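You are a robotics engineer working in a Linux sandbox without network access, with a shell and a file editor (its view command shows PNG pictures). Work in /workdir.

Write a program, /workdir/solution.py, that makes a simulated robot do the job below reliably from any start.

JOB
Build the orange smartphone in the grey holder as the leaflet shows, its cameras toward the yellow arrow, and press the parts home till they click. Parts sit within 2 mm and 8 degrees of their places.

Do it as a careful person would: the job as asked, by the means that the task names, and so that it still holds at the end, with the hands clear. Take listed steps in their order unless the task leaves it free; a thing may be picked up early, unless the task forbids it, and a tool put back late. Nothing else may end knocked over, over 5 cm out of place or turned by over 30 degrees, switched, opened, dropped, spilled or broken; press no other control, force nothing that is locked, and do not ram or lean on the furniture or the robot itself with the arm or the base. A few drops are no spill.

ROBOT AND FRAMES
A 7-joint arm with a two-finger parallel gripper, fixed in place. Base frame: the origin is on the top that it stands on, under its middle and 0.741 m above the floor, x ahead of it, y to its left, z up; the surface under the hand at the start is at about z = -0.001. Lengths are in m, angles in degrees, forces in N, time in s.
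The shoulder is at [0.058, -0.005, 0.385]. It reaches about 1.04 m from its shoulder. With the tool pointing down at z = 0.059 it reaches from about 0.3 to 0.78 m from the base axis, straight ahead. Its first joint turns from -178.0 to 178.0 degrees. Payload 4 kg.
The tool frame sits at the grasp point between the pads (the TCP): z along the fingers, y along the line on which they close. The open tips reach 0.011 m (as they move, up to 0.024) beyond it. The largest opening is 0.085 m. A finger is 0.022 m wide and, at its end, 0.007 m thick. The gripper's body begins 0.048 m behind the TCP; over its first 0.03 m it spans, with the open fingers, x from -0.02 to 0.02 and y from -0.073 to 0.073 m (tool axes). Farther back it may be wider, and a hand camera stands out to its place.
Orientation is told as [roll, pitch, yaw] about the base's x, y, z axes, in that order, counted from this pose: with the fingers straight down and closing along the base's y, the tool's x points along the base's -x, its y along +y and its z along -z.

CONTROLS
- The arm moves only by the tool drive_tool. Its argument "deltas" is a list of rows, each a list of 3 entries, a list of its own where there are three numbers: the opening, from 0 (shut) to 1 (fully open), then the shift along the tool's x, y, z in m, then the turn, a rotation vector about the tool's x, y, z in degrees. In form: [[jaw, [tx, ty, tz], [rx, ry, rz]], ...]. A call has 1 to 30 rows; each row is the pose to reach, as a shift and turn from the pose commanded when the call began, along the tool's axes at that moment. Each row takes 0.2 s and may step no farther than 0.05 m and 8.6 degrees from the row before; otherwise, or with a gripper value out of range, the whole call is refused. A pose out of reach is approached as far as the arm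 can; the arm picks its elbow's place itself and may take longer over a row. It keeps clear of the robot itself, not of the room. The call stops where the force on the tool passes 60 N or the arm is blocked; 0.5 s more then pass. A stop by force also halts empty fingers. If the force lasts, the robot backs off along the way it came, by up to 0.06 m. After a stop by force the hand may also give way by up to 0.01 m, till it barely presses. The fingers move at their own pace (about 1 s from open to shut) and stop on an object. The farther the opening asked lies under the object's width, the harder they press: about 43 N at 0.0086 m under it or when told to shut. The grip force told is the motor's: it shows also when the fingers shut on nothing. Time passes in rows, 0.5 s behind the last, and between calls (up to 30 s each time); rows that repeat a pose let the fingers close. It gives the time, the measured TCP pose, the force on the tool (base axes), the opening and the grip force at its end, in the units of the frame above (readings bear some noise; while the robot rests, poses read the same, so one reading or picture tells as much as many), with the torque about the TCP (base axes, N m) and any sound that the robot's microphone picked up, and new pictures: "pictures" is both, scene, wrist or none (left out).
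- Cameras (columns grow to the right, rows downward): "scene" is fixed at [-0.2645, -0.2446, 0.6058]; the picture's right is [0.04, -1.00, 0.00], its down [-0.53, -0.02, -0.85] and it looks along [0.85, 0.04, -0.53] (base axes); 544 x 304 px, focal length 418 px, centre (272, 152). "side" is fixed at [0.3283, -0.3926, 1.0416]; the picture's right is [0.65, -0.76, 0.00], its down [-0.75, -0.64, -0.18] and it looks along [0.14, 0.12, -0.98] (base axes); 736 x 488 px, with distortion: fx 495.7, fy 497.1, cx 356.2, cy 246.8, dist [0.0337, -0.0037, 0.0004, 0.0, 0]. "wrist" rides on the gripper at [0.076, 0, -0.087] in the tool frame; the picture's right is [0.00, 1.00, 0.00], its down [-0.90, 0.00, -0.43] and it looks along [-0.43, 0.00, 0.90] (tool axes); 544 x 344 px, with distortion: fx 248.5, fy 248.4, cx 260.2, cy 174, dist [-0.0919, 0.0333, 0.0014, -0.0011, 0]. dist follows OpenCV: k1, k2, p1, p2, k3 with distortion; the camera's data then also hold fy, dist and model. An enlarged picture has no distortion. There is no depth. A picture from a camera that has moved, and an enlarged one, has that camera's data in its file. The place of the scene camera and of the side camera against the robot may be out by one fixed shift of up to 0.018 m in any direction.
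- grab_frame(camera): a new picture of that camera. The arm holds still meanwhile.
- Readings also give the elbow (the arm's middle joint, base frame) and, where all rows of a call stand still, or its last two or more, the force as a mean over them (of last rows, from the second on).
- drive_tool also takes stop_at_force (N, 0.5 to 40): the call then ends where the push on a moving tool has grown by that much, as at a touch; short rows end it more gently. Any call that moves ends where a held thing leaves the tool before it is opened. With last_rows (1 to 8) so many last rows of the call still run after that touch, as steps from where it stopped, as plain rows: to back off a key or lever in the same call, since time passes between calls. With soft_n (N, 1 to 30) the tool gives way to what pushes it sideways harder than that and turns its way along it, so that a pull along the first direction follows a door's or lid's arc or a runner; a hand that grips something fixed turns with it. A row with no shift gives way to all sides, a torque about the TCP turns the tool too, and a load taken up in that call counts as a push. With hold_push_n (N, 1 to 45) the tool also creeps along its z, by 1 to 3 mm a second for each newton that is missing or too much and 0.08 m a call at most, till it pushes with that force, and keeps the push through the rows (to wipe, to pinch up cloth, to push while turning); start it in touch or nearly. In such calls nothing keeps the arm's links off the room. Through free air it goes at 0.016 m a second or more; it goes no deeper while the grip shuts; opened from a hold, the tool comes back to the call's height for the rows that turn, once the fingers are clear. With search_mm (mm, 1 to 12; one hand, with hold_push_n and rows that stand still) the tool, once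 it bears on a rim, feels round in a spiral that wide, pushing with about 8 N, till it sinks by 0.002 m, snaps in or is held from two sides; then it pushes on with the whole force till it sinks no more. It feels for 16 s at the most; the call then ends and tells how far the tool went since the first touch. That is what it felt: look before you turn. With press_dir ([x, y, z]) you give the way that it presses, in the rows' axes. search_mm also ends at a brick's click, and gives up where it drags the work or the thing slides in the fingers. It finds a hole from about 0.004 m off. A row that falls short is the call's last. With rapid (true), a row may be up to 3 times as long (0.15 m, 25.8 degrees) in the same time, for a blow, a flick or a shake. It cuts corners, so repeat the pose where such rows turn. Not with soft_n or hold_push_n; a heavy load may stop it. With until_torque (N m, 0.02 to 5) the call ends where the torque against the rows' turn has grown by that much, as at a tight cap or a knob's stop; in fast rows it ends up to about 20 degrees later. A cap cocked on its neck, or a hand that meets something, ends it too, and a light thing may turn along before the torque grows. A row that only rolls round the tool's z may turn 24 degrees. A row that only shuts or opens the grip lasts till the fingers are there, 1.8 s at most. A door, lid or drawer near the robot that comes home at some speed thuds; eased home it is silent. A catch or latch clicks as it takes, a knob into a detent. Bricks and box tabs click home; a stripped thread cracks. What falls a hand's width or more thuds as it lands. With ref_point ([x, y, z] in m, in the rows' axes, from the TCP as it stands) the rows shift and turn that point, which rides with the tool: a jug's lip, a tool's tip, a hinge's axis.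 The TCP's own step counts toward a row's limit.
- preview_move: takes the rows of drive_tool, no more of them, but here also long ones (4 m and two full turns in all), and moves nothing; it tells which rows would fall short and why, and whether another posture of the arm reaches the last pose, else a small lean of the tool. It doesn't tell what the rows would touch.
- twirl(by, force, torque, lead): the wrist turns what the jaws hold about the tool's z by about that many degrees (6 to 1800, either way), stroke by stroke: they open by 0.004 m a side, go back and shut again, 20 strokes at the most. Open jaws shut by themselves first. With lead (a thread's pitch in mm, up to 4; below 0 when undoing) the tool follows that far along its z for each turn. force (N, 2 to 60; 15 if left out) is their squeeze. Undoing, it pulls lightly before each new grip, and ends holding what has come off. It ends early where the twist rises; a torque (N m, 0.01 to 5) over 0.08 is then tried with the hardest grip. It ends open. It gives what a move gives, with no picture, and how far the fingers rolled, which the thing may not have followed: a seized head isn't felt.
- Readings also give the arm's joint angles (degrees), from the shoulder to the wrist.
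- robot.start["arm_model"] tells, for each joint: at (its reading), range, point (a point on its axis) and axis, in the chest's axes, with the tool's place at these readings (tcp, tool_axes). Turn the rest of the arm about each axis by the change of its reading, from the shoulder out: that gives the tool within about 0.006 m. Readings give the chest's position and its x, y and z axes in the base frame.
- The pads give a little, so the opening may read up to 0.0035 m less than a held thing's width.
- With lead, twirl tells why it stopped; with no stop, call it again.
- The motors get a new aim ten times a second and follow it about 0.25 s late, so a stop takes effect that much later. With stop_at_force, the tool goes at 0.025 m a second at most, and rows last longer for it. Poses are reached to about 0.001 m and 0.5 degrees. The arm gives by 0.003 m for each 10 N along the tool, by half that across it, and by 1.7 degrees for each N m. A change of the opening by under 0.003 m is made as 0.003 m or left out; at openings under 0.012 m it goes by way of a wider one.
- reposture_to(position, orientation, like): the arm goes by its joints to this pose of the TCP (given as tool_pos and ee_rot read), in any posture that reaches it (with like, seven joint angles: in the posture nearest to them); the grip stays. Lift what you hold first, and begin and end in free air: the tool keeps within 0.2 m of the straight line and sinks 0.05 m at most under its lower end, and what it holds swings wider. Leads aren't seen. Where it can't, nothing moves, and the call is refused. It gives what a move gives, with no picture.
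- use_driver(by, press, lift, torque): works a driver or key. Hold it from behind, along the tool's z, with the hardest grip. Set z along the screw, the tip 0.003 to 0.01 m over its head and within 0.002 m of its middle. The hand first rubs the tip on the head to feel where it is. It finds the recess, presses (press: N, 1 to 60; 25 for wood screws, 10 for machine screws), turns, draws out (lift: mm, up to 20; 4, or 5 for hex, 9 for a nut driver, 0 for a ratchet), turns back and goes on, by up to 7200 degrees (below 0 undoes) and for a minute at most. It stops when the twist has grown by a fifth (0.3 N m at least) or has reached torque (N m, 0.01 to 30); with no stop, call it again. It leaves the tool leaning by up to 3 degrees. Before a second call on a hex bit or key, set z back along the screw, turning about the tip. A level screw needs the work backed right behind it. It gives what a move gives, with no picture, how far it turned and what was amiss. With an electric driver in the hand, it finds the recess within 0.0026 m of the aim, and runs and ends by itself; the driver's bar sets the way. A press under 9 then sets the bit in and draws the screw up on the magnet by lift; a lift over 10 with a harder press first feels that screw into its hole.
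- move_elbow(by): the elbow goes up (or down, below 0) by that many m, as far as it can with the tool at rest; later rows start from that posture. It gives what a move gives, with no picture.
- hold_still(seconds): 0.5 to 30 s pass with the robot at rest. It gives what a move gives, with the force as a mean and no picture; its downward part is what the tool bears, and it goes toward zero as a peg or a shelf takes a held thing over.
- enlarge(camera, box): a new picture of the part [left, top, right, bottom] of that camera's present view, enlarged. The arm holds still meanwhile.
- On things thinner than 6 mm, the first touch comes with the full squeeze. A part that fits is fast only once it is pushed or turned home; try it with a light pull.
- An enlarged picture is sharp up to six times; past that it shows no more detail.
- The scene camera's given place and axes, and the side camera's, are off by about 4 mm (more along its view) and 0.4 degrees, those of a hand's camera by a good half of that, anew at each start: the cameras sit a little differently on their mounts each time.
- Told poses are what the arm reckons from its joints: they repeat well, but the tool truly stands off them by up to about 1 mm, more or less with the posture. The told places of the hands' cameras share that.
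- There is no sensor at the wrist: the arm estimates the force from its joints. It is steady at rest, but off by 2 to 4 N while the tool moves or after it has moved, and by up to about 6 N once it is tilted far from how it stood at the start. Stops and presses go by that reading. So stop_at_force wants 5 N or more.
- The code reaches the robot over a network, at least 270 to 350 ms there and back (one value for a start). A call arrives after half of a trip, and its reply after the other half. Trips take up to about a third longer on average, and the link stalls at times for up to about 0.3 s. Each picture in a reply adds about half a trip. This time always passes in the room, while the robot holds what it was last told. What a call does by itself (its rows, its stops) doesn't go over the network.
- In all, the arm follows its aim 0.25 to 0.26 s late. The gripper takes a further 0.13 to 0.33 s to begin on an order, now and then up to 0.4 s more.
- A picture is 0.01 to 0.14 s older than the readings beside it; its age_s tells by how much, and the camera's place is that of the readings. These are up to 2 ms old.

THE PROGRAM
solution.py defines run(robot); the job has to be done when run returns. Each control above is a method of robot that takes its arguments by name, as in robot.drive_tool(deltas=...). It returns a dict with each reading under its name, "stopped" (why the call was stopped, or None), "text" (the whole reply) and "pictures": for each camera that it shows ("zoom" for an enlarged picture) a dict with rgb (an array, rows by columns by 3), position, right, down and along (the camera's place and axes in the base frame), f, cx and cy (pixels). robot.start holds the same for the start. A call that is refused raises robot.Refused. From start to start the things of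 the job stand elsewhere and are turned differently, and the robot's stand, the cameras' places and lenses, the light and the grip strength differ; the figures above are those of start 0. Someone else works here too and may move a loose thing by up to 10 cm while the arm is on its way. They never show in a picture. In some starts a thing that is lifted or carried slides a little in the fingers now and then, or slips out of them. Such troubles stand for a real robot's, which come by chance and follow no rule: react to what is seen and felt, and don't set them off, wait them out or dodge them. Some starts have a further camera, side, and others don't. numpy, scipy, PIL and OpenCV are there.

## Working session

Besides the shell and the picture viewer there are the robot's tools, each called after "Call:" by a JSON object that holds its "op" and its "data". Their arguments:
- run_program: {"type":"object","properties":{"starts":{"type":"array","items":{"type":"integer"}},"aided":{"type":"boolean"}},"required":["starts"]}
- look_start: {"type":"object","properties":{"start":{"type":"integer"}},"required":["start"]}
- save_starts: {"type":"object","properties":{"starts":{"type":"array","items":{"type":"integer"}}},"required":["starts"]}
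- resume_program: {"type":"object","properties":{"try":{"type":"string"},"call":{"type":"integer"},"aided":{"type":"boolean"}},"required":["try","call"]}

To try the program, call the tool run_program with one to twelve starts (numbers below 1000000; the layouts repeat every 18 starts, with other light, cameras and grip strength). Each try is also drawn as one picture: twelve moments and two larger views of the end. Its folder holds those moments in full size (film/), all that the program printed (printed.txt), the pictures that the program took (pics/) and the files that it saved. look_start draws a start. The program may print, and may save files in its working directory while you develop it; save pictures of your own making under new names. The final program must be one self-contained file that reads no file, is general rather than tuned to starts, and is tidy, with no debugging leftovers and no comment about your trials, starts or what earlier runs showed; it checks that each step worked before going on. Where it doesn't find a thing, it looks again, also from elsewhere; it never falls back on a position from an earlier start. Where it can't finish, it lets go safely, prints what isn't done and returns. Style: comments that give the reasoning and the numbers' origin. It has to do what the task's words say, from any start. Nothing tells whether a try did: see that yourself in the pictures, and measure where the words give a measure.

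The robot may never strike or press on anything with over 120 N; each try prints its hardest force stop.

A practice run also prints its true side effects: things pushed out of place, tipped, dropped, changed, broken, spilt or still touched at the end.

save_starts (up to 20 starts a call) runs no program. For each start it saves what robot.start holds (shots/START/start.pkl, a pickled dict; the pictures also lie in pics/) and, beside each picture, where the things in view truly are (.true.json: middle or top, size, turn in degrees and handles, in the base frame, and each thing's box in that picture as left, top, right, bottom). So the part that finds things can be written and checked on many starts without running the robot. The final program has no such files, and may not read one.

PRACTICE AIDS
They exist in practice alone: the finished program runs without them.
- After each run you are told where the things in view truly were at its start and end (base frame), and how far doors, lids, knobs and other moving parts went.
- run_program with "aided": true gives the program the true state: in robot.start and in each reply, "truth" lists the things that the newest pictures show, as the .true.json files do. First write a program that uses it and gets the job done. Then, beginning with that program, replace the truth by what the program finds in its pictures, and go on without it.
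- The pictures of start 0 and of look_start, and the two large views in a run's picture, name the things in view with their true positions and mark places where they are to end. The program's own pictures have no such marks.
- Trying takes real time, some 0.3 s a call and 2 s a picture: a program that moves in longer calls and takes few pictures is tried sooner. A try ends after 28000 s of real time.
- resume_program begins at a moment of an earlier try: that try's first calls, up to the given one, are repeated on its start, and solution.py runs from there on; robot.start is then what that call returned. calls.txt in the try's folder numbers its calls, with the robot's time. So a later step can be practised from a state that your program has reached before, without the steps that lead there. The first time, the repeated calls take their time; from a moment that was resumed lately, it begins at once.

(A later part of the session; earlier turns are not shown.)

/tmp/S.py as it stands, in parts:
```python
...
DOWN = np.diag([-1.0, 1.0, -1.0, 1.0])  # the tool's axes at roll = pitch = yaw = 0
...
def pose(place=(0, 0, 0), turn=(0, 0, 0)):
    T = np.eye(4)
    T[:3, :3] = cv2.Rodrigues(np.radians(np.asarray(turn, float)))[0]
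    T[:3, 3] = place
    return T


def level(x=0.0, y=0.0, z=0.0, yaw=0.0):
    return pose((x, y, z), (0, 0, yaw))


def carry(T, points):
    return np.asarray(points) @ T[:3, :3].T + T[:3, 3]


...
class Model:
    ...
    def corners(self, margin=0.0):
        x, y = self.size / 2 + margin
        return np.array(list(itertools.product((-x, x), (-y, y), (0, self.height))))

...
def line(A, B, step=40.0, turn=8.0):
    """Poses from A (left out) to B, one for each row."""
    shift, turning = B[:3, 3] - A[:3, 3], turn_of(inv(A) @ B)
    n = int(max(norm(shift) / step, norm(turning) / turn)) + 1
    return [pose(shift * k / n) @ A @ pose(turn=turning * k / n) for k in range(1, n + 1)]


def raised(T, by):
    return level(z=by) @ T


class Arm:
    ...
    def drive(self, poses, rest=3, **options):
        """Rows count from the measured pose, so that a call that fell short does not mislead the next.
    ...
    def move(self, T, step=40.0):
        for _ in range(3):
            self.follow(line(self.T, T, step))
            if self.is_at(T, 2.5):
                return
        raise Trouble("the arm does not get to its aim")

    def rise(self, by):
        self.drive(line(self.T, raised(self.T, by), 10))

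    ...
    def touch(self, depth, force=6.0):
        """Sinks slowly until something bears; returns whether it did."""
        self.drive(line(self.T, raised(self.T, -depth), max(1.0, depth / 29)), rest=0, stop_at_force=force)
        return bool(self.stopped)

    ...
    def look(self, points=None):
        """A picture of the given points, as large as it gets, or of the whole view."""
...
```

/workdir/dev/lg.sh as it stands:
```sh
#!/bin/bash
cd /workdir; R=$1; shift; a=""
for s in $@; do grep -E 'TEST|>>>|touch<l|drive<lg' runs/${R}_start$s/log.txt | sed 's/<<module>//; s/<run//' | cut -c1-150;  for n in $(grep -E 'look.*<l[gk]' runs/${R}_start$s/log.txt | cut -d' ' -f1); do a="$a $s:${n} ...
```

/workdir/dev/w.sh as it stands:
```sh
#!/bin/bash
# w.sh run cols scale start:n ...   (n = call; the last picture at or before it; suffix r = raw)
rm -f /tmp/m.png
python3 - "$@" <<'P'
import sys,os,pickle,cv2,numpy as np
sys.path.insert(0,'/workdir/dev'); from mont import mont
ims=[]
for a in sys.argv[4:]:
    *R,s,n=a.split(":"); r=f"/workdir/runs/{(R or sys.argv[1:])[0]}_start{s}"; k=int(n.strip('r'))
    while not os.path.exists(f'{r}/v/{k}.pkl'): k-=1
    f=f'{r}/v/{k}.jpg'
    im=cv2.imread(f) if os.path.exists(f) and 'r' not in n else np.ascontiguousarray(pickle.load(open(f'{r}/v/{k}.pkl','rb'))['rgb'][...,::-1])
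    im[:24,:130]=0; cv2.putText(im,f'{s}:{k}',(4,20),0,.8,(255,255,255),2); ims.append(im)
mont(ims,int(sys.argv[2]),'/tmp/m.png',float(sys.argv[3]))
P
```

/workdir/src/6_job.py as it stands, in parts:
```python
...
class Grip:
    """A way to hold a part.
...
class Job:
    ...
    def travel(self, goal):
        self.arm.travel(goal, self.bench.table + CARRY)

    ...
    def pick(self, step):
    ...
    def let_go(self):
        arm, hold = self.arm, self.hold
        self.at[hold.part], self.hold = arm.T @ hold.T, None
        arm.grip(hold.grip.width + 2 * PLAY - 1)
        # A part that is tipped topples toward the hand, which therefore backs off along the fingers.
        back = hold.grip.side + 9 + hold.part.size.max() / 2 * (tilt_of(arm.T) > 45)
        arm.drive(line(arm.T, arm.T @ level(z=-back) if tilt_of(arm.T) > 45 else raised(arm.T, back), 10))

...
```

```bash
cd /workdir && dev/lg.sh 058 10 28
```

```text
62 drive<touch<lg 16 {'stop_at_force': 6.0} t 110.4 [419.2, -225.4, 23.4] [0.0, -0.2, -46.1] F [-1.1, 0.2, 2.1] o 20.7 39.7  row 8: the force on the t
64 drive<lg<_run 16 {'stop_at_force': 30} t 114.8 [426.3, -219.6, 24.2] [-1.2, -0.2, -45.0] F [-14.1, -10.7, 3.6] o 22.3 44.8   
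66 drive<lg<_run 16 {'stop_at_force': 30} t 119.3 [449.1, -198.0, 23.9] [0.8, -0.2, -47.0] F [-2.0, -3.3, 2.3] o 21.2 40.7   
68 drive<lg<_run 3 {'stop_at_force': 30} t 121.1 [449.5, -197.2, 24.0] [0.5, -0.4, -46.3] F [-1.2, -1.9, 1.9] o 21.2 40.3   
73 drive<touch<lay_aside<lg 25 {'stop_at_force': 6.0} t 136.8 [438.1, -216.1, 22.5] [-0.2, 2.0, -132.6] F [-1.6, 1.3, 0.4] o 21.2 40.5  row 17: the fo
   # TEST 44 10.099999999999994
   # TEST 62 0.7000000000000028
>>> 
>>> calls 82 real 129 cpu 12
55 drive<touch<lg 16 {'stop_at_force': 6.0} t 94.2 [380.0, -224.5, 23.9] [0.0, -0.4, -136.5] F [-0.8, 2.6, 3.2] o 20.7 36.5  row 8: the force on the t
57 drive<lg<_run 16 {'stop_at_force': 30} t 98.7 [368.7, -213.7, 24.3] [0.6, -0.6, -137.1] F [2.9, -1.5, -0.4] o 21.1 36.5   
59 drive<lg<_run 12 {'stop_at_force': 30} t 102.3 [356.5, -200.1, 24.3] [-0.3, -0.1, -135.7] F [0.2, -0.3, 6.7] o 21.1 36.3   
61 drive<lg<_run 7 {'stop_at_force': 30} t 105.0 [352.7, -195.4, 23.9] [-0.2, -0.6, -136.6] F [-0.1, 0.3, 5.0] o 21.1 36.7   
66 drive<touch<lay_aside<lg 25 {'stop_at_force': 6.0} t 121.9 [80.5, -273.7, 20.4] [0.1, 1.4, -162.6] F [-0.2, 3.3, 2.5] o 21.1 36.5  row 19: the forc
   # TEST 44 10.099999999999998
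   # TEST 62 0.29999999999999716
>>> 
>>> calls 75 real 124 cpu 13
```

View /tmp/m.png

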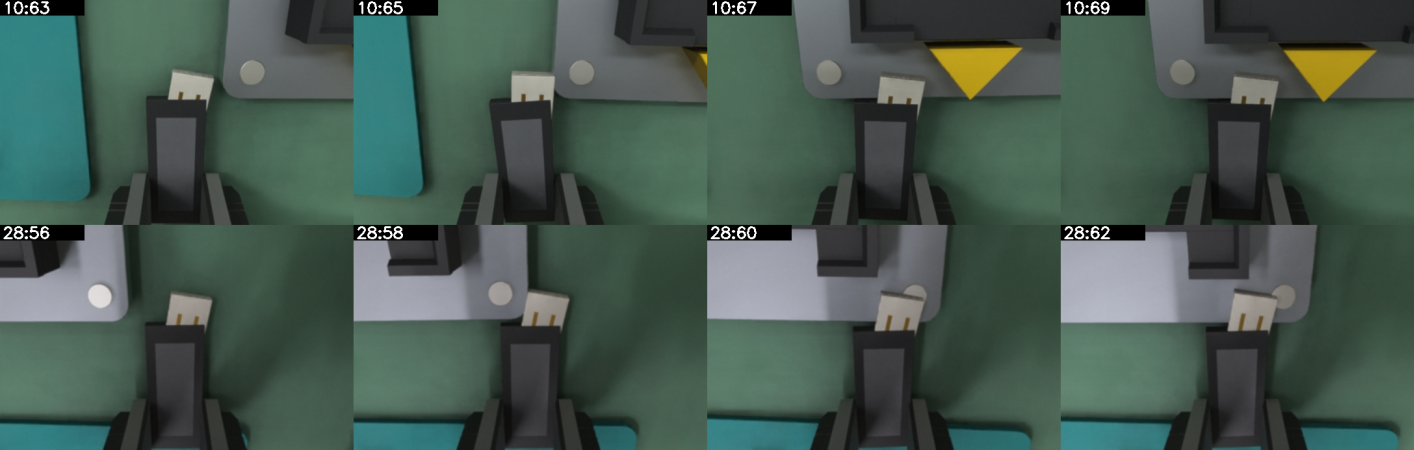

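```bash
cd /workdir && cat > dev/e16.txt <<'E'
job.grips = lambda p, l: [(Grip(21, np.eye(4), 3, 45, -2.8, 4.8), 0)]
def lk(): arm.look(carry(arm.T @ job.hold.T, part.corners(30)))
def lg(goal):
    hold = job.hold; H = (-26.6, 0, 3.6)
    goal = raised(goal, bench.table + 3.6 - carry(goal @ hold.T, H)[2]); about = carry(goal @ hold.T, H)
    at = lambda a: pose(about, goal[:3, 1] * a) @ pose(-about) @ goal
    arm.travel(raised(at(85), 15), 110); arm.move(at(85), 3); lk()
    for a in (55, 35, 22, 11, 0):
        arm.drive(line(arm.T, at(a), 4, 4), stop_at_force=15); lk()
    arm.rise(25); lk()
    arm.travel(raised(at(102), 15), 110); lk(); arm.touch(24); job.let_go()
job.pick(step); lg(level(300,150,50,83.7) @ pose(turn=(0,-57,0)) @ DOWN)
E
```

```text
(no output)
```

Call:
{"op": "run_program", "data": {"starts": [28]}}

```text
start 28: the program ran to its end; ended at 151 s after 77 calls; force stops 0; side effects: none; picture: runs/059_start28/film.png
truly, at the start (base frame, m): small phone frame middle [0.422, 0.079, 0.009], turned -144.0 degrees; phone earpiece middle [0.552, -0.049, 0.009], turned -144.0 degrees; headphone jack middle [0.625, 0.004, 0.009], turned -144.0 degrees; sim reader middle [0.514, 0.078, 0.009], turned -144.0 degrees; memory card reader middle [0.551, 0.105, 0.009], turned -144.0 degrees; vibration motor middle [0.482, 0.123, 0.009], turned -144.0 degrees; phone loudspeaker middle [0.256, -0.144, 0.009], turned -138.0 degrees; rear camera middle [0.515, -0.076, 0.01], turned -144.0 degrees; front camera middle [0.59, -0.022, 0.009], turned -144.0 degrees; small main board middle [0.494, -0.017, 0.008], turned -144.0 degrees; large shield middle [0.551, 0.025, 0.008], turned -144.0 degrees; small shield middle [0.591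, 0.054, 0.008], turned -144.0 degrees; charging port board middle [0.483, 0.186, 0.009], turned -144.0 degrees; small phone battery middle [0.201, -0.093, 0.009], turned -138.0 degrees; wide board bracket middle [0.334, -0.276, 0.007], turned -129.0 degrees; narrow antenna bracket middle [0.34, -0.27, 0.006], turned -138.0 degrees
truly, at the end (base frame, m): small phone frame middle [0.422, 0.079, 0.009], turned -144.0 degrees; phone earpiece middle [0.552, -0.049, 0.009], turned -144.0 degrees; headphone jack middle [0.625, 0.004, 0.009], turned -144.0 degrees; sim reader middle [0.514, 0.078, 0.009], turned -144.0 degrees; memory card reader middle [0.551, 0.105, 0.009], turned -144.0 degrees; vibration motor middle [0.482, 0.123, 0.009], turned -144.0 degrees; phone loudspeaker middle [0.256, -0.144, 0.009], turned -138.0 degrees; rear camera middle [0.515, -0.076, 0.01], turned -144.0 degrees; front camera middle [0.59, -0.022, 0.009], turned -144.0 degrees; small main board middle [0.494, -0.017, 0.008], turned -144.0 degrees; large shield middle [0.551, 0.025, 0.008], turned -144.0 degrees; small shield middle [0.591, 0.054, 0.008], turned -144.0 degrees; charging port board middle [0.483, 0.186, 0.009], turned -144.0 degrees; small phone battery middle [0.201, -0.093, 0.009], turned -138.0 degrees; wide board bracket middle [0.303, 0.198, -0.001], turned 93.0 degrees; narrow antenna bracket middle [0.302, 0.183, -0.002], turned 82.0 degrees
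calls 77 real 108 cpu 9
```

```bash
cd /workdir && dev/lg.sh 059 28
```

```text
58 drive<lg<_run 11 {'stop_at_force': 15} t 109.2 [304.2, 189.0, 40.0] [0.1, -2.3, 83.9] F [-0.9, 2.9, 4.5] o 20.7 35.5   
60 drive<lg<_run 8 {'stop_at_force': 15} t 112.1 [302.6, 173.8, 42.4] [0.1, -21.9, 83.4] F [-1.7, 1.8, 1.4] o 21.1 35.9   
62 drive<lg<_run 7 {'stop_at_force': 15} t 114.7 [301.8, 164.1, 41.3] [0.0, -34.8, 83.6] F [-2.5, 2.3, 3.0] o 21.1 35.6   
64 drive<lg<_run 6 {'stop_at_force': 15} t 116.6 [300.8, 156.8, 37.7] [-0.1, -46.2, 83.8] F [-3.8, 2.3, 5.2] o 11.6 0.1  row 4: the held thing left th
66 drive<lg<_run 6 {'stop_at_force': 15} t 119.0 [299.6, 150.1, 34.0] [-0.3, -56.9, 84.0] F [-1.9, 1.7, 3.3] o 11.6 0.1   
75 drive<touch<lg 25 {'stop_at_force': 6.0} t 146.7 [307.2, 212.7, 27.3] [0.0, 45.1, 83.7] F [1.5, 1.6, 1.3] o 11.6 0.1  row 9: the force on the tool 
>>> 
>>> calls 77 real 108 cpu 9
```

View /tmp/m.png

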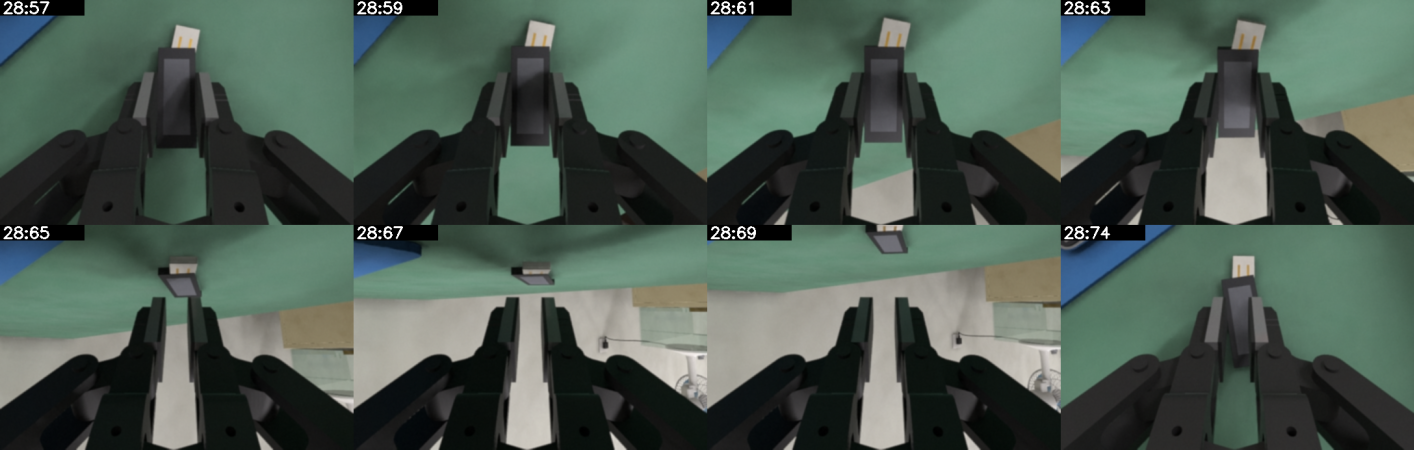

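```bash
cd /workdir && wc -l src/*.py && cat dev/cfg.json
```

```text
   67 src/1_geometry.py
  233 src/2_kit.py
  283 src/3_vision.py
  218 src/4_arm.py
  296 src/5_bench.py
  582 src/6_job.py
 1679 total
{"only":["frame","wide"]}
```

```bash
cd /workdir && sed -n 1,330p src/6_job.py
```

```text
# ------------------------------------------------------------------- the job

PLAY = 2.5  # between a part and each open pad
BITE = 4.2  # with less of a part's side between them, the chamfered tips tend to ride up over it
SQUEEZE = 9.0  # an opening so far under a part's width gives the full grip
LEANS = sorted([*range(-20, 20, 4), *range(20, 61, 5)], key=abs)  # the camera is on the high side above 0
OVER = (65, -57)  # the utmost leans at which the hand's body, and its camera, still clear the table


class Grip:
    """A way to hold a part.

    The pads close along the y axis of `origin`, a pose in the part's axes. The hand is shifted along
    the pads and leant about that axis. The tips' lowest corner is `foot` above the origin.
    """

    def __init__(self, width, origin, shift, lean, foot, side=BITE):
        self.width, self.origin, self.shift, self.lean, self.side = width, origin, shift, lean, side
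        angle, tip = np.radians(abs(lean)) + 1e-9, fingertip(width)
        # Leaning pads meet the part only on either side of their low corner; that stretch is centred.
        ahead, behind = min((side - foot) / np.tan(angle), 2 * PAD * np.cos(angle)), (side - foot) * np.tan(angle)
        middle = np.sign(lean) * (PAD * np.cos(angle) + (behind - ahead) / 2)
        self.T = origin @ pose((shift - middle, 0, foot + PAD * np.sin(angle)), (0, lean, 0)) @ DOWN @ level(z=-tip)
        # The fingers' outline as (distance from the pad, height above the tip), from gripping to open.
        play, half = PLAY * (width > 0), PAD + 0.8 * (abs(lean) < 15)
        outline = [(0.5, 0.9), (1.4, 0), (2.6, 0), (3.8, 0)] + [
            (u + play, h) for u, h in ((3.8, 0), (5.4, 1.6), (7, 3.2), (10, 10), (17, 25))]
        self.points = carry(self.T, [(x, s * (width / 2 + u), tip - h) for u, h in outline for s in (1, -1)
                                     for x in np.linspace(-half, half, 12)])

    def bite(self, edge):
        """How deep between the pads some 3 mm of an edge lie; its points are 1 mm apart."""
        x, _, z = carry(inv(self.T), edge).T
        inside = (PAD - abs(x)) * (1 if abs(self.lean) > 30 else 9)  # a pad that leans far bites with its side
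        return np.sort(np.minimum(fingertip(self.width) - z, inside + 1.4 * (inside > 0)))[-4]


def handles(shape, face, T):
    """The four ways to grip a face of a shape that lies at T, each for a hand that stands as upright as it can.

    Yields the grip's origin, the width, the length, the height, and points along the top edge.
    """
    for yaw in (0, 90, 180, 270):
        length, width = (face.h, face.w) if yaw % 180 else (face.w, face.h)
        middle, top = level(face.x, face.y, 0, yaw), min(face.z + 0.3 + shape.legs * bool(yaw % 180), shape.height)
        righted = pose(turn=(0, np.degrees(np.arctan2(*(T @ middle)[2, [0, 2]])), 0))
        x, _, z = carry(inv(righted), [(u * length / 2, 0, v) for u in (-1, 1) for v in (0, top)]).T
        straight = max(length / 2 - face.r, 1.5)
        edge = carry(middle, [(u, 0, top) for u in np.linspace(-straight, straight, int(2 * straight) + 1)])
        yield middle @ righted @ pose((x.mean(), 0, z.min())), width, length, np.ptp(z), edge


@dataclass
class Hold:
    """A part in the hand, and what is to become of it."""
    part: Model
    grip: Grip
    release: float  # the hand's lean if the part is laid aside
    direct: bool = False  # whether it can go straight to its seat
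    T: np.ndarray = None  # its pose in the tool's axes


class Job:
    def __init__(self, robot):
        self.arm = Arm(robot)
        self.bench = Bench(robot, self.arm)
        self.at = self.bench.at
        self.hold = None
        self.built, self.clicked = [], []  # the steps that are done, and those of them that a catch holds
        self.tried = []  # the hand's poses in the latest grips, as long as they fail
        self.tosses = itertools.cycle((-48, -53, -43, -57))  # a small part that is turned over drops and may bounce back

    def seat(self, step):
        return self.at[step.base] @ step.seat

    def travel(self, goal):
        self.arm.travel(goal, self.bench.table + CARRY)

    def above(self, T):
        return raised(T, max(self.bench.table + CARRY - T[2, 3], 12))

    def reaches(self, T):
        """Whether the arm gets to a pose and above it, short of the wrist's stops at 175 and 117 degrees."""
        arm, above = self.arm, self.above(T)
        return min(arm.leeway(T), arm.leeway(above)) > 4 and abs(arm.twist(T)) < 168 and arm.bend(above) < 105

    def feel(self, T, doubt):
        """Touches down with the shut fingers on a surface within `doubt` of the tips' pose T; returns its height."""
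        arm = self.arm
        arm.jaw = 0
        self.travel(raised(T @ DOWN, fingertip(0) + doubt + 2))
        if not arm.touch(2 * doubt + 8):
            raise Trouble("there is nothing under the fingers")
        return arm.T[2, 3] - fingertip(0)

    def prepare(self):
        """Finds the work, the true place of the hand's camera, and the holder's height."""
        arm, bench = self.arm, self.bench
        bench.find_holder()
        bench.survey([FRAME])
        if FRAME not in self.at:
            bench.search(FRAME)
        # The shut fingers stand out against the frame, and show where the camera sits on the hand.
        self.travel(arm.within_reach(arm.upright(*self.at[FRAME][:2, 3], bench.table + CARRY)))
        sides = np.array([[0, 0, 1, PAD], [1, 0, 0, 0], [0, 1, 0, 3.6], [0, 0, 0, 1.0]])
        view = arm.look(carry(arm.T @ sides, FINGERS.corners(8)))
        view.boxes = []
        sightings = spot(view, FINGERS, arm.T @ sides, 8, 0, (4, 4, 4, 0.01, 0.01, 0.01))
        if not sightings:
            raise Trouble("the camera does not make out the fingers")
        # The seam between the pads narrows with the grip's strength, so colours count for more than edges here.
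        fingers = max(sightings, key=lambda s: s.score * likeness(view, FINGERS, s.T) ** 4)
        arm.mount = pose(sides[:3, 3] - (inv(arm.T) @ fingers.T)[:3, 3]) @ arm.mount
        # The fingers are too small to tell the camera's distance well. The frame tells it, once it is touched.
        bench.examine(FRAME)
        height = self.feel(level(*carry(self.at[FRAME], (0, 0, FLOOR)), yaw_of(arm.T)), 4) - FLOOR
        arm.rise(12)
        bench.examine(FRAME)
        ray = sides[:3, 3] - arm.mount[:3, 3]
        arm.mount = pose(ray / ray[2] * (self.at[FRAME][2, 3] - height)) @ arm.mount
        bench.table = self.feel(arm.upright(*carry(self.at[HOLDER], (0, 0, BED))) @ DOWN, 12) - BED
        self.at[HOLDER][2, 3] = bench.table
        arm.move(arm.within_reach(raised(arm.T, 110) @ level(-30)))
        sightings = spot(arm.look(), HOLDER, self.at[HOLDER], 20, 10, FLAT)
        if not sightings or sightings[0].score < 0.4:
            raise Trouble("the holder is not where it seemed")
        self.at[HOLDER] = flattened(sightings[0].T)
        bench.survey([step.part for step in STEPS[1:]])

    def grips(self, part, leans):
        """The ways to take a part as it lies, each with the first of `leans` that works, and their costs."""
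        arm, bench, T, shape = self.arm, self.bench, self.at[part], self.bench.shape(part)
        ground = carry(T, shape.corners())[:, 2].min()
        on_stand = ground > bench.table + MAT + 2.5 and bench.vacant(T[:3, 3], 0, *(set(self.at) - {HOLDER}))
        # Off its stand the port board is too thin for the tips, and is taken by the sides of its socket.
        face = shape.faces[1 if shape is PORT_BOARD and not on_stand and tilt_of(T) < 8 else 0]
        for origin, width, length, side, edge in handles(shape, face, T):
            if tilt_of(T @ origin) > 40 or face is PORT_BOARD.faces[1] and width != face.w:
                continue
            within = max(length / 2 - face.r - PAD, PAD - length / 2, 5.5)
            shifts = {s * shift for shift in (0, within / 2, within, length / 2 - face.r + PAD - 4.5) for s in (1, -1)}
            for shift, foot in itertools.product(shifts, {np.clip(side - BITE, -1.7, limit) for limit in (0.3, side)}):
                for lean in leans if width < OPEN - 10 else ():
                    grip = Grip(width, origin, shift, lean, foot, side)
                    hand, points = T @ grip.T, carry(T, grip.points)
                    if lean and foot > 0.3 or not self.reaches(hand):
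                        continue
                    lift = max(bench.overlap(points, part), ground - STAND * on_stand - points[:, 2].min(),
                               (shape.height_at(grip.points) - grip.points[:, 2]).max(), 0)
                    bite, doubts = grip.bite(edge - lift * T[2, :3]), bench.doubts(hand)
                    if bite > 1.6 and doubts < 7 and bench.overlap(carry(hand, HULL), part) - lift < -2:
                        failed = sum(apart(hand, P) < 15 and abs(wrap(yaw_of(inv(hand) @ P), 180)) < 20 for P in self.tried)
                        flimsy = (part.legs or part is PORT_BOARD) and width < length  # by the long edges of a thin plate
                        yield grip, (0.3 * abs(shift) / within + 2 * (abs(shift) > within) + abs(shift) / 40
                                     + abs(lean - leans[0]) / 8 + tilt_of(T @ origin) / 6 + 0.3 * (foot > 0.3)
                                     + 3 * max(BITE - bite, 0) + lift / 10 + 0.4 * doubts + 2 * failed + 2 * flimsy
                                     + min(abs(arm.twist(hand) - arm.twist(arm.T)), 90) / 200)
                        break

    def plan(self, step):
        """The best way to take a part, or None if it is out of reach as it lies."""
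        arm, bench, part, options = self.arm, self.bench, step.part, []
        T, shape = self.at[part], bench.shape(part)
        there = raised(self.seat(step), max(step.release - 0.15, 1.8))
        for grip, cost in self.grips(part, LEANS):
            flat = np.degrees(np.arctan2(grip.T[2, 0], -grip.T[2, 2]))
            if tilt_of(T) > 50:  # it is tipped far enough to topple, from the pads' lower corner
                options.append((cost + np.sign(flat) * (grip.shift / 5 - 1), Hold(part, grip, np.clip(flat, -52, 55))))
            options.append((cost + 14, Hold(part, grip, np.clip(flat, -25, max(grip.lean, 25)))))
            if shape is part and tilt_of(T) < 0.5 and abs(grip.lean) <= 12 and self.reaches(there @ grip.T):
                drop = max(bench.overlap(carry(there, grip.points), part), 0)
                swing = abs(arm.twist(there @ grip.T) - arm.twist(T @ grip.T))
                hidden = inv(grip.T)[0, 3] < 1 - PAD  # from the camera, behind the fingers
                options.append((cost + 1.5 * drop + 0.4 * bench.doubts(there @ grip.T) + swing / 600 + 3 * hidden,
                                Hold(part, grip, grip.lean, direct=True)))
        # A part on its face is taken by a hand that leans one way, and let go leaning the other way.
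        # That brings it only a little past the vertical, so it is turned end over end, and topples best if slender.
        for grip, cost in self.grips(part, OVER[:1]) if shape is part.overturned[0] else ():
            if bench.roomy(T @ grip.T, part):
                stout = part.height / part.size.prod() * grip.width
                options.append((cost - grip.shift / 5 + 15 * stout - 6 + abs(arm.twist(T @ grip.T)) / 60,
                                Hold(part, grip, OVER[1])))
        return min(options, key=lambda option: option[0])[1] if options else None

    def swing(self, part):
        """Draws the near end of a far part round, so that a leaning hand can take it by its sides."""
        arm, T = self.arm, flattened(self.at[part])
        if part.size[0] > part.size[1]:
            T = T @ level(yaw=90)
        width, length = sorted(part.size)
        across, along, _ = np.sign(carry(inv(T), arm.shoulder))
        start = level(*carry(T, (-across * (width / 2 + 18), along * 0.38 * length, 0)))
        poses = (start @ Grip(0, level(yaw=arm.heading(start @ DOWN)), 0, lean, 16, 16).T for lean in LEANS)
        goal = next((P for P in poses if self.reaches(raised(P, -16))), None)
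        if goal is None:
            self.bench.mirages.append((part, T))
        else:
            arm.jaw = 0
            self.travel(goal)
            arm.touch(26)
            arm.rise(4.5)  # the first 2.5 mm only unload the joints
            arm.drive(line(arm.T, pose(T[:3, 0] * across * (16 + 0.3 * length)) @ arm.T, 4), stop_at_force=12)
            arm.move(self.above(arm.T))
        self.bench.lose(part, T)

    def drag_out(self, part):
        """Drags a part that the fingers cannot get round to the most open ground near it."""
        arm, bench, T, shape = self.arm, self.bench, self.at[part], self.bench.shape(part)
        corners = carry(T, shape.corners(-2))
        foot = level(*corners.mean(0)[:2], corners[:, 2].min() + 1.2)
        corners[:, 2] = foot[2, 3]
        around = lattice(foot, 6, (part.size.max() / 2 + 12) / 6).reshape(-1, 3)
        self.tried, ways = [], []
        bench.mirages.append((part, T))
        self.put_finger_on(part, raised(foot, np.ptp(carry(T, shape.corners())[:, 2]) - 1.2 - part.height), 15)
        for yaw in range(0, 360, 15):
            for shift in carry(level(yaw=yaw), [(far, 0, 0) for far in range(10, 121, 5)]):
                crowding = (bench.depths(around + shift, part) > 0).mean()
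                blocked = (bench.depths(corners + shift, part) > 0).mean()
                ways.append((crowding + blocked + norm(shift) / 500 + (arm.leeway(pose(shift) @ arm.T) < 10), *shift))
                if blocked > 0.3:
                    break
        shift, start = pose(min(ways)[1:]), raised(arm.T, -1.5)
        bench.lose(part, shift @ T)
        arm.drive([start, start] + line(start, shift @ start, 5), rest=1, stop_at_force=12)
        arm.rise(20)

    def approach(self, step):
        """Goes above a part until a look from there confirms the way to take it; returns that way and the view."""
        arm, bench, part, view = self.arm, self.bench, step.part, None
        for k in range(10):
            if part not in self.at:
                bench.search(part)
            hold = self.plan(step)
            if hold is None and norm(arm.wrist(arm.upright(*self.at[part][:3, 3]))) > arm.spans[1] - 30:
                self.swing(part)
                continue
            if view and (hold is None or len(self.tried) > 2):
                self.drag_out(part)
                view = None
                continue
            goal = self.above(self.at[part] @ hold.grip.T if hold else arm.upright(*self.at[part][:3, 3]))
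            if hold and view and arm.is_at(goal, 16):
                return hold, view
            arm.jaw = min(hold.grip.width + 30, OPEN) if hold else OPEN  # out of the camera's way
            self.travel(goal)
            T, shape = self.at[part], bench.shape(part)
            view = bench.examine(part)
            moved = abs(carry(inv(T) @ self.at[part], shape.corners()) - shape.corners()).max()
            if hold and k > 1 and bench.shape(part) is shape and moved < k + 1:  # two ways may be equally good
                return hold, view
        raise Trouble(f"there is no way to take the {part.name}")

    def pick(self, step):
        arm, bench, part = self.arm, self.bench, step.part
        hold, view = self.approach(step)
        T, shape, grip = self.at[part], bench.shape(part), hold.grip
        points = carry(T, grip.points)
        ground = points[:, 2].min() + bench.overlap(points, part)
        start = raised(T @ grip.T, max(ground - points[:, 2].min(), 0) + 4)
        arm.jaw = grip.width + 2 * PLAY
        arm.follow(line(arm.T, raised(start, grip.side + 4)) + [raised(start, grip.side + 2), raised(start, grip.side - 1), start])
        # The camera is vague about heights, so the open fingers feel for the ground, unless another part is there.
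        if bench.vacant(points, 0, part, HOLDER).all() and arm.touch(STAND + 14):
            tips = carry(arm.T, [(x, y * (arm.opening / 2 + 2.6), fingertip(arm.opening))
                                 for x in (-PAD, PAD) for y in (-1, 1)])[:, 2]
            ground = min(tips.mean(), tips.min() + 0.2)
        stand = ground + STAND - part.legs * (shape is part)  # legs hang over a stand
        under_tips = max(shape.height_at(grip.points).max(), 0)
        small, sink = part.size.max() < 30, 0
        # The heights that it may lie at, each with a bias: a small part that has never been moved is on its stand.
        heights = [(ground - under_tips, 0), (stand, -4 * (small and part not in bench.stands)),
                   (T[2, 3] + bench.overlap(carry(T, shape.corners(-1)[::2]), part), 2)]
        height, _ = min(heights, key=lambda h: abs(h[0] - T[2, 3]) + h[1])
        if tilt_of(T) < 0.5 and abs(height - T[2, 3]) < (2.5 if shape is part and not small else 6):
            T = self.at[part] = flattened(fit(shape, [view], view.slide(T, height), FLAT)[0])
            if height == stand:
                half = np.append(part.size * (0.3, 0.4) + 0.4, 0)  # a stand is 0.6 by 0.8 of its part
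                bench.stands.setdefault(part, (raised(T, ground + STAND - height), -half, half))
        else:  # its pose is too uncertain: it is laid flat first; a small part is also taken as low down as may be
            hold.direct, sink = False, 8 if small else 0.8
        lift = ground - carry(T, grip.points)[:, 2].min() + 0.1
        arm.settle(raised(T @ grip.T, max(lift, -sink)), carry(inv(grip.T), shape.corners()), (0.45, 0.45, 0.25))
        hold.T, self.hold = inv(arm.T) @ T, hold
        self.tried.append(arm.T)
        arm.grip(grip.width + 1.5)
        if under_tips:  # tips that bear down ride up less readily over the rounded socket
            arm.rise(-4)
        arm.grip(grip.width - SQUEEZE)
        if abs(arm.opening - grip.width + 0.3) > 1.4:
            raise Trouble(f"the fingers missed the {part.name}")
        arm.drive([raised(arm.T, 2), raised(arm.T, 5)] + line(raised(arm.T, 5), self.above(arm.T), 10))
        del self.at[part], self.tried[:]

    def check_hold(self, view):
        """Measures how the part sits in the hand. The pads centre it, but it may slide along them."""
        arm, hold = self.arm, self.hold
        planned = inv(hold.grip.T)
        guess = arm.T @ planned @ flattened(hold.grip.T @ hold.T)
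        for sighting in spot(view, hold.part, guess, 5, 3, (2, 2, 0.01, 0.5, 0.5, 2)):
            T = inv(arm.T) @ sighting.T
            if sighting.score > 0.3 and abs(T[1, 3] - planned[1, 3]) < 1 and arm.opening > hold.grip.width - 2:
                hold.T = T
                return
        raise Trouble(f"the {hold.part.name} does not sit in the fingers")

    def let_go(self):
        arm, hold = self.arm, self.hold
        self.at[hold.part], self.hold = arm.T @ hold.T, None
        arm.grip(hold.grip.width + 2 * PLAY - 1)
        # A part that is tipped topples toward the hand, which therefore backs off along the fingers.
        back = hold.grip.side + 9 + hold.part.size.max() / 2 * (tilt_of(arm.T) > 45)
        arm.drive(line(arm.T, arm.T @ level(z=-back) if tilt_of(arm.T) > 45 else raised(arm.T, back), 10))

    def can_turn_over(self, T):
        """Whether a hand that leans all the way could take something from about T."""
        hands = (T @ Grip(0, np.eye(4), shift, OVER[0], 0).T for shift in (-10, 10))
        return all(self.reaches(hand) and self.bench.roomy(hand, None) for hand in hands)

    def lay_aside(self):
        """Lays the held part on bare table, where the hand can take it again as it likes."""
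        arm, bench, hold, part = self.arm, self.bench, self.hold, self.hold.part
        turning = hold.release == OVER[1]
        hand = pose(turn=(0, next(self.tosses) if turning and part.size.max() < 30 else hold.release, 0)) @ DOWN
        corners = carry(hand @ hold.T, bench.shape(part).corners())
        body = np.vstack([carry(inv(hold.grip.T), hold.grip.points), HULL + (0, 0, 3)])
        extent = np.ptp(corners, axis=0)
        # It topples from its lowest edge, and then takes up more room on that side.
        fall = np.hypot(extent[0], extent[2]) - extent[0]
        way = np.sign(corners[:, 0].mean() - corners[corners[:, 2].argmin(), 0])
```

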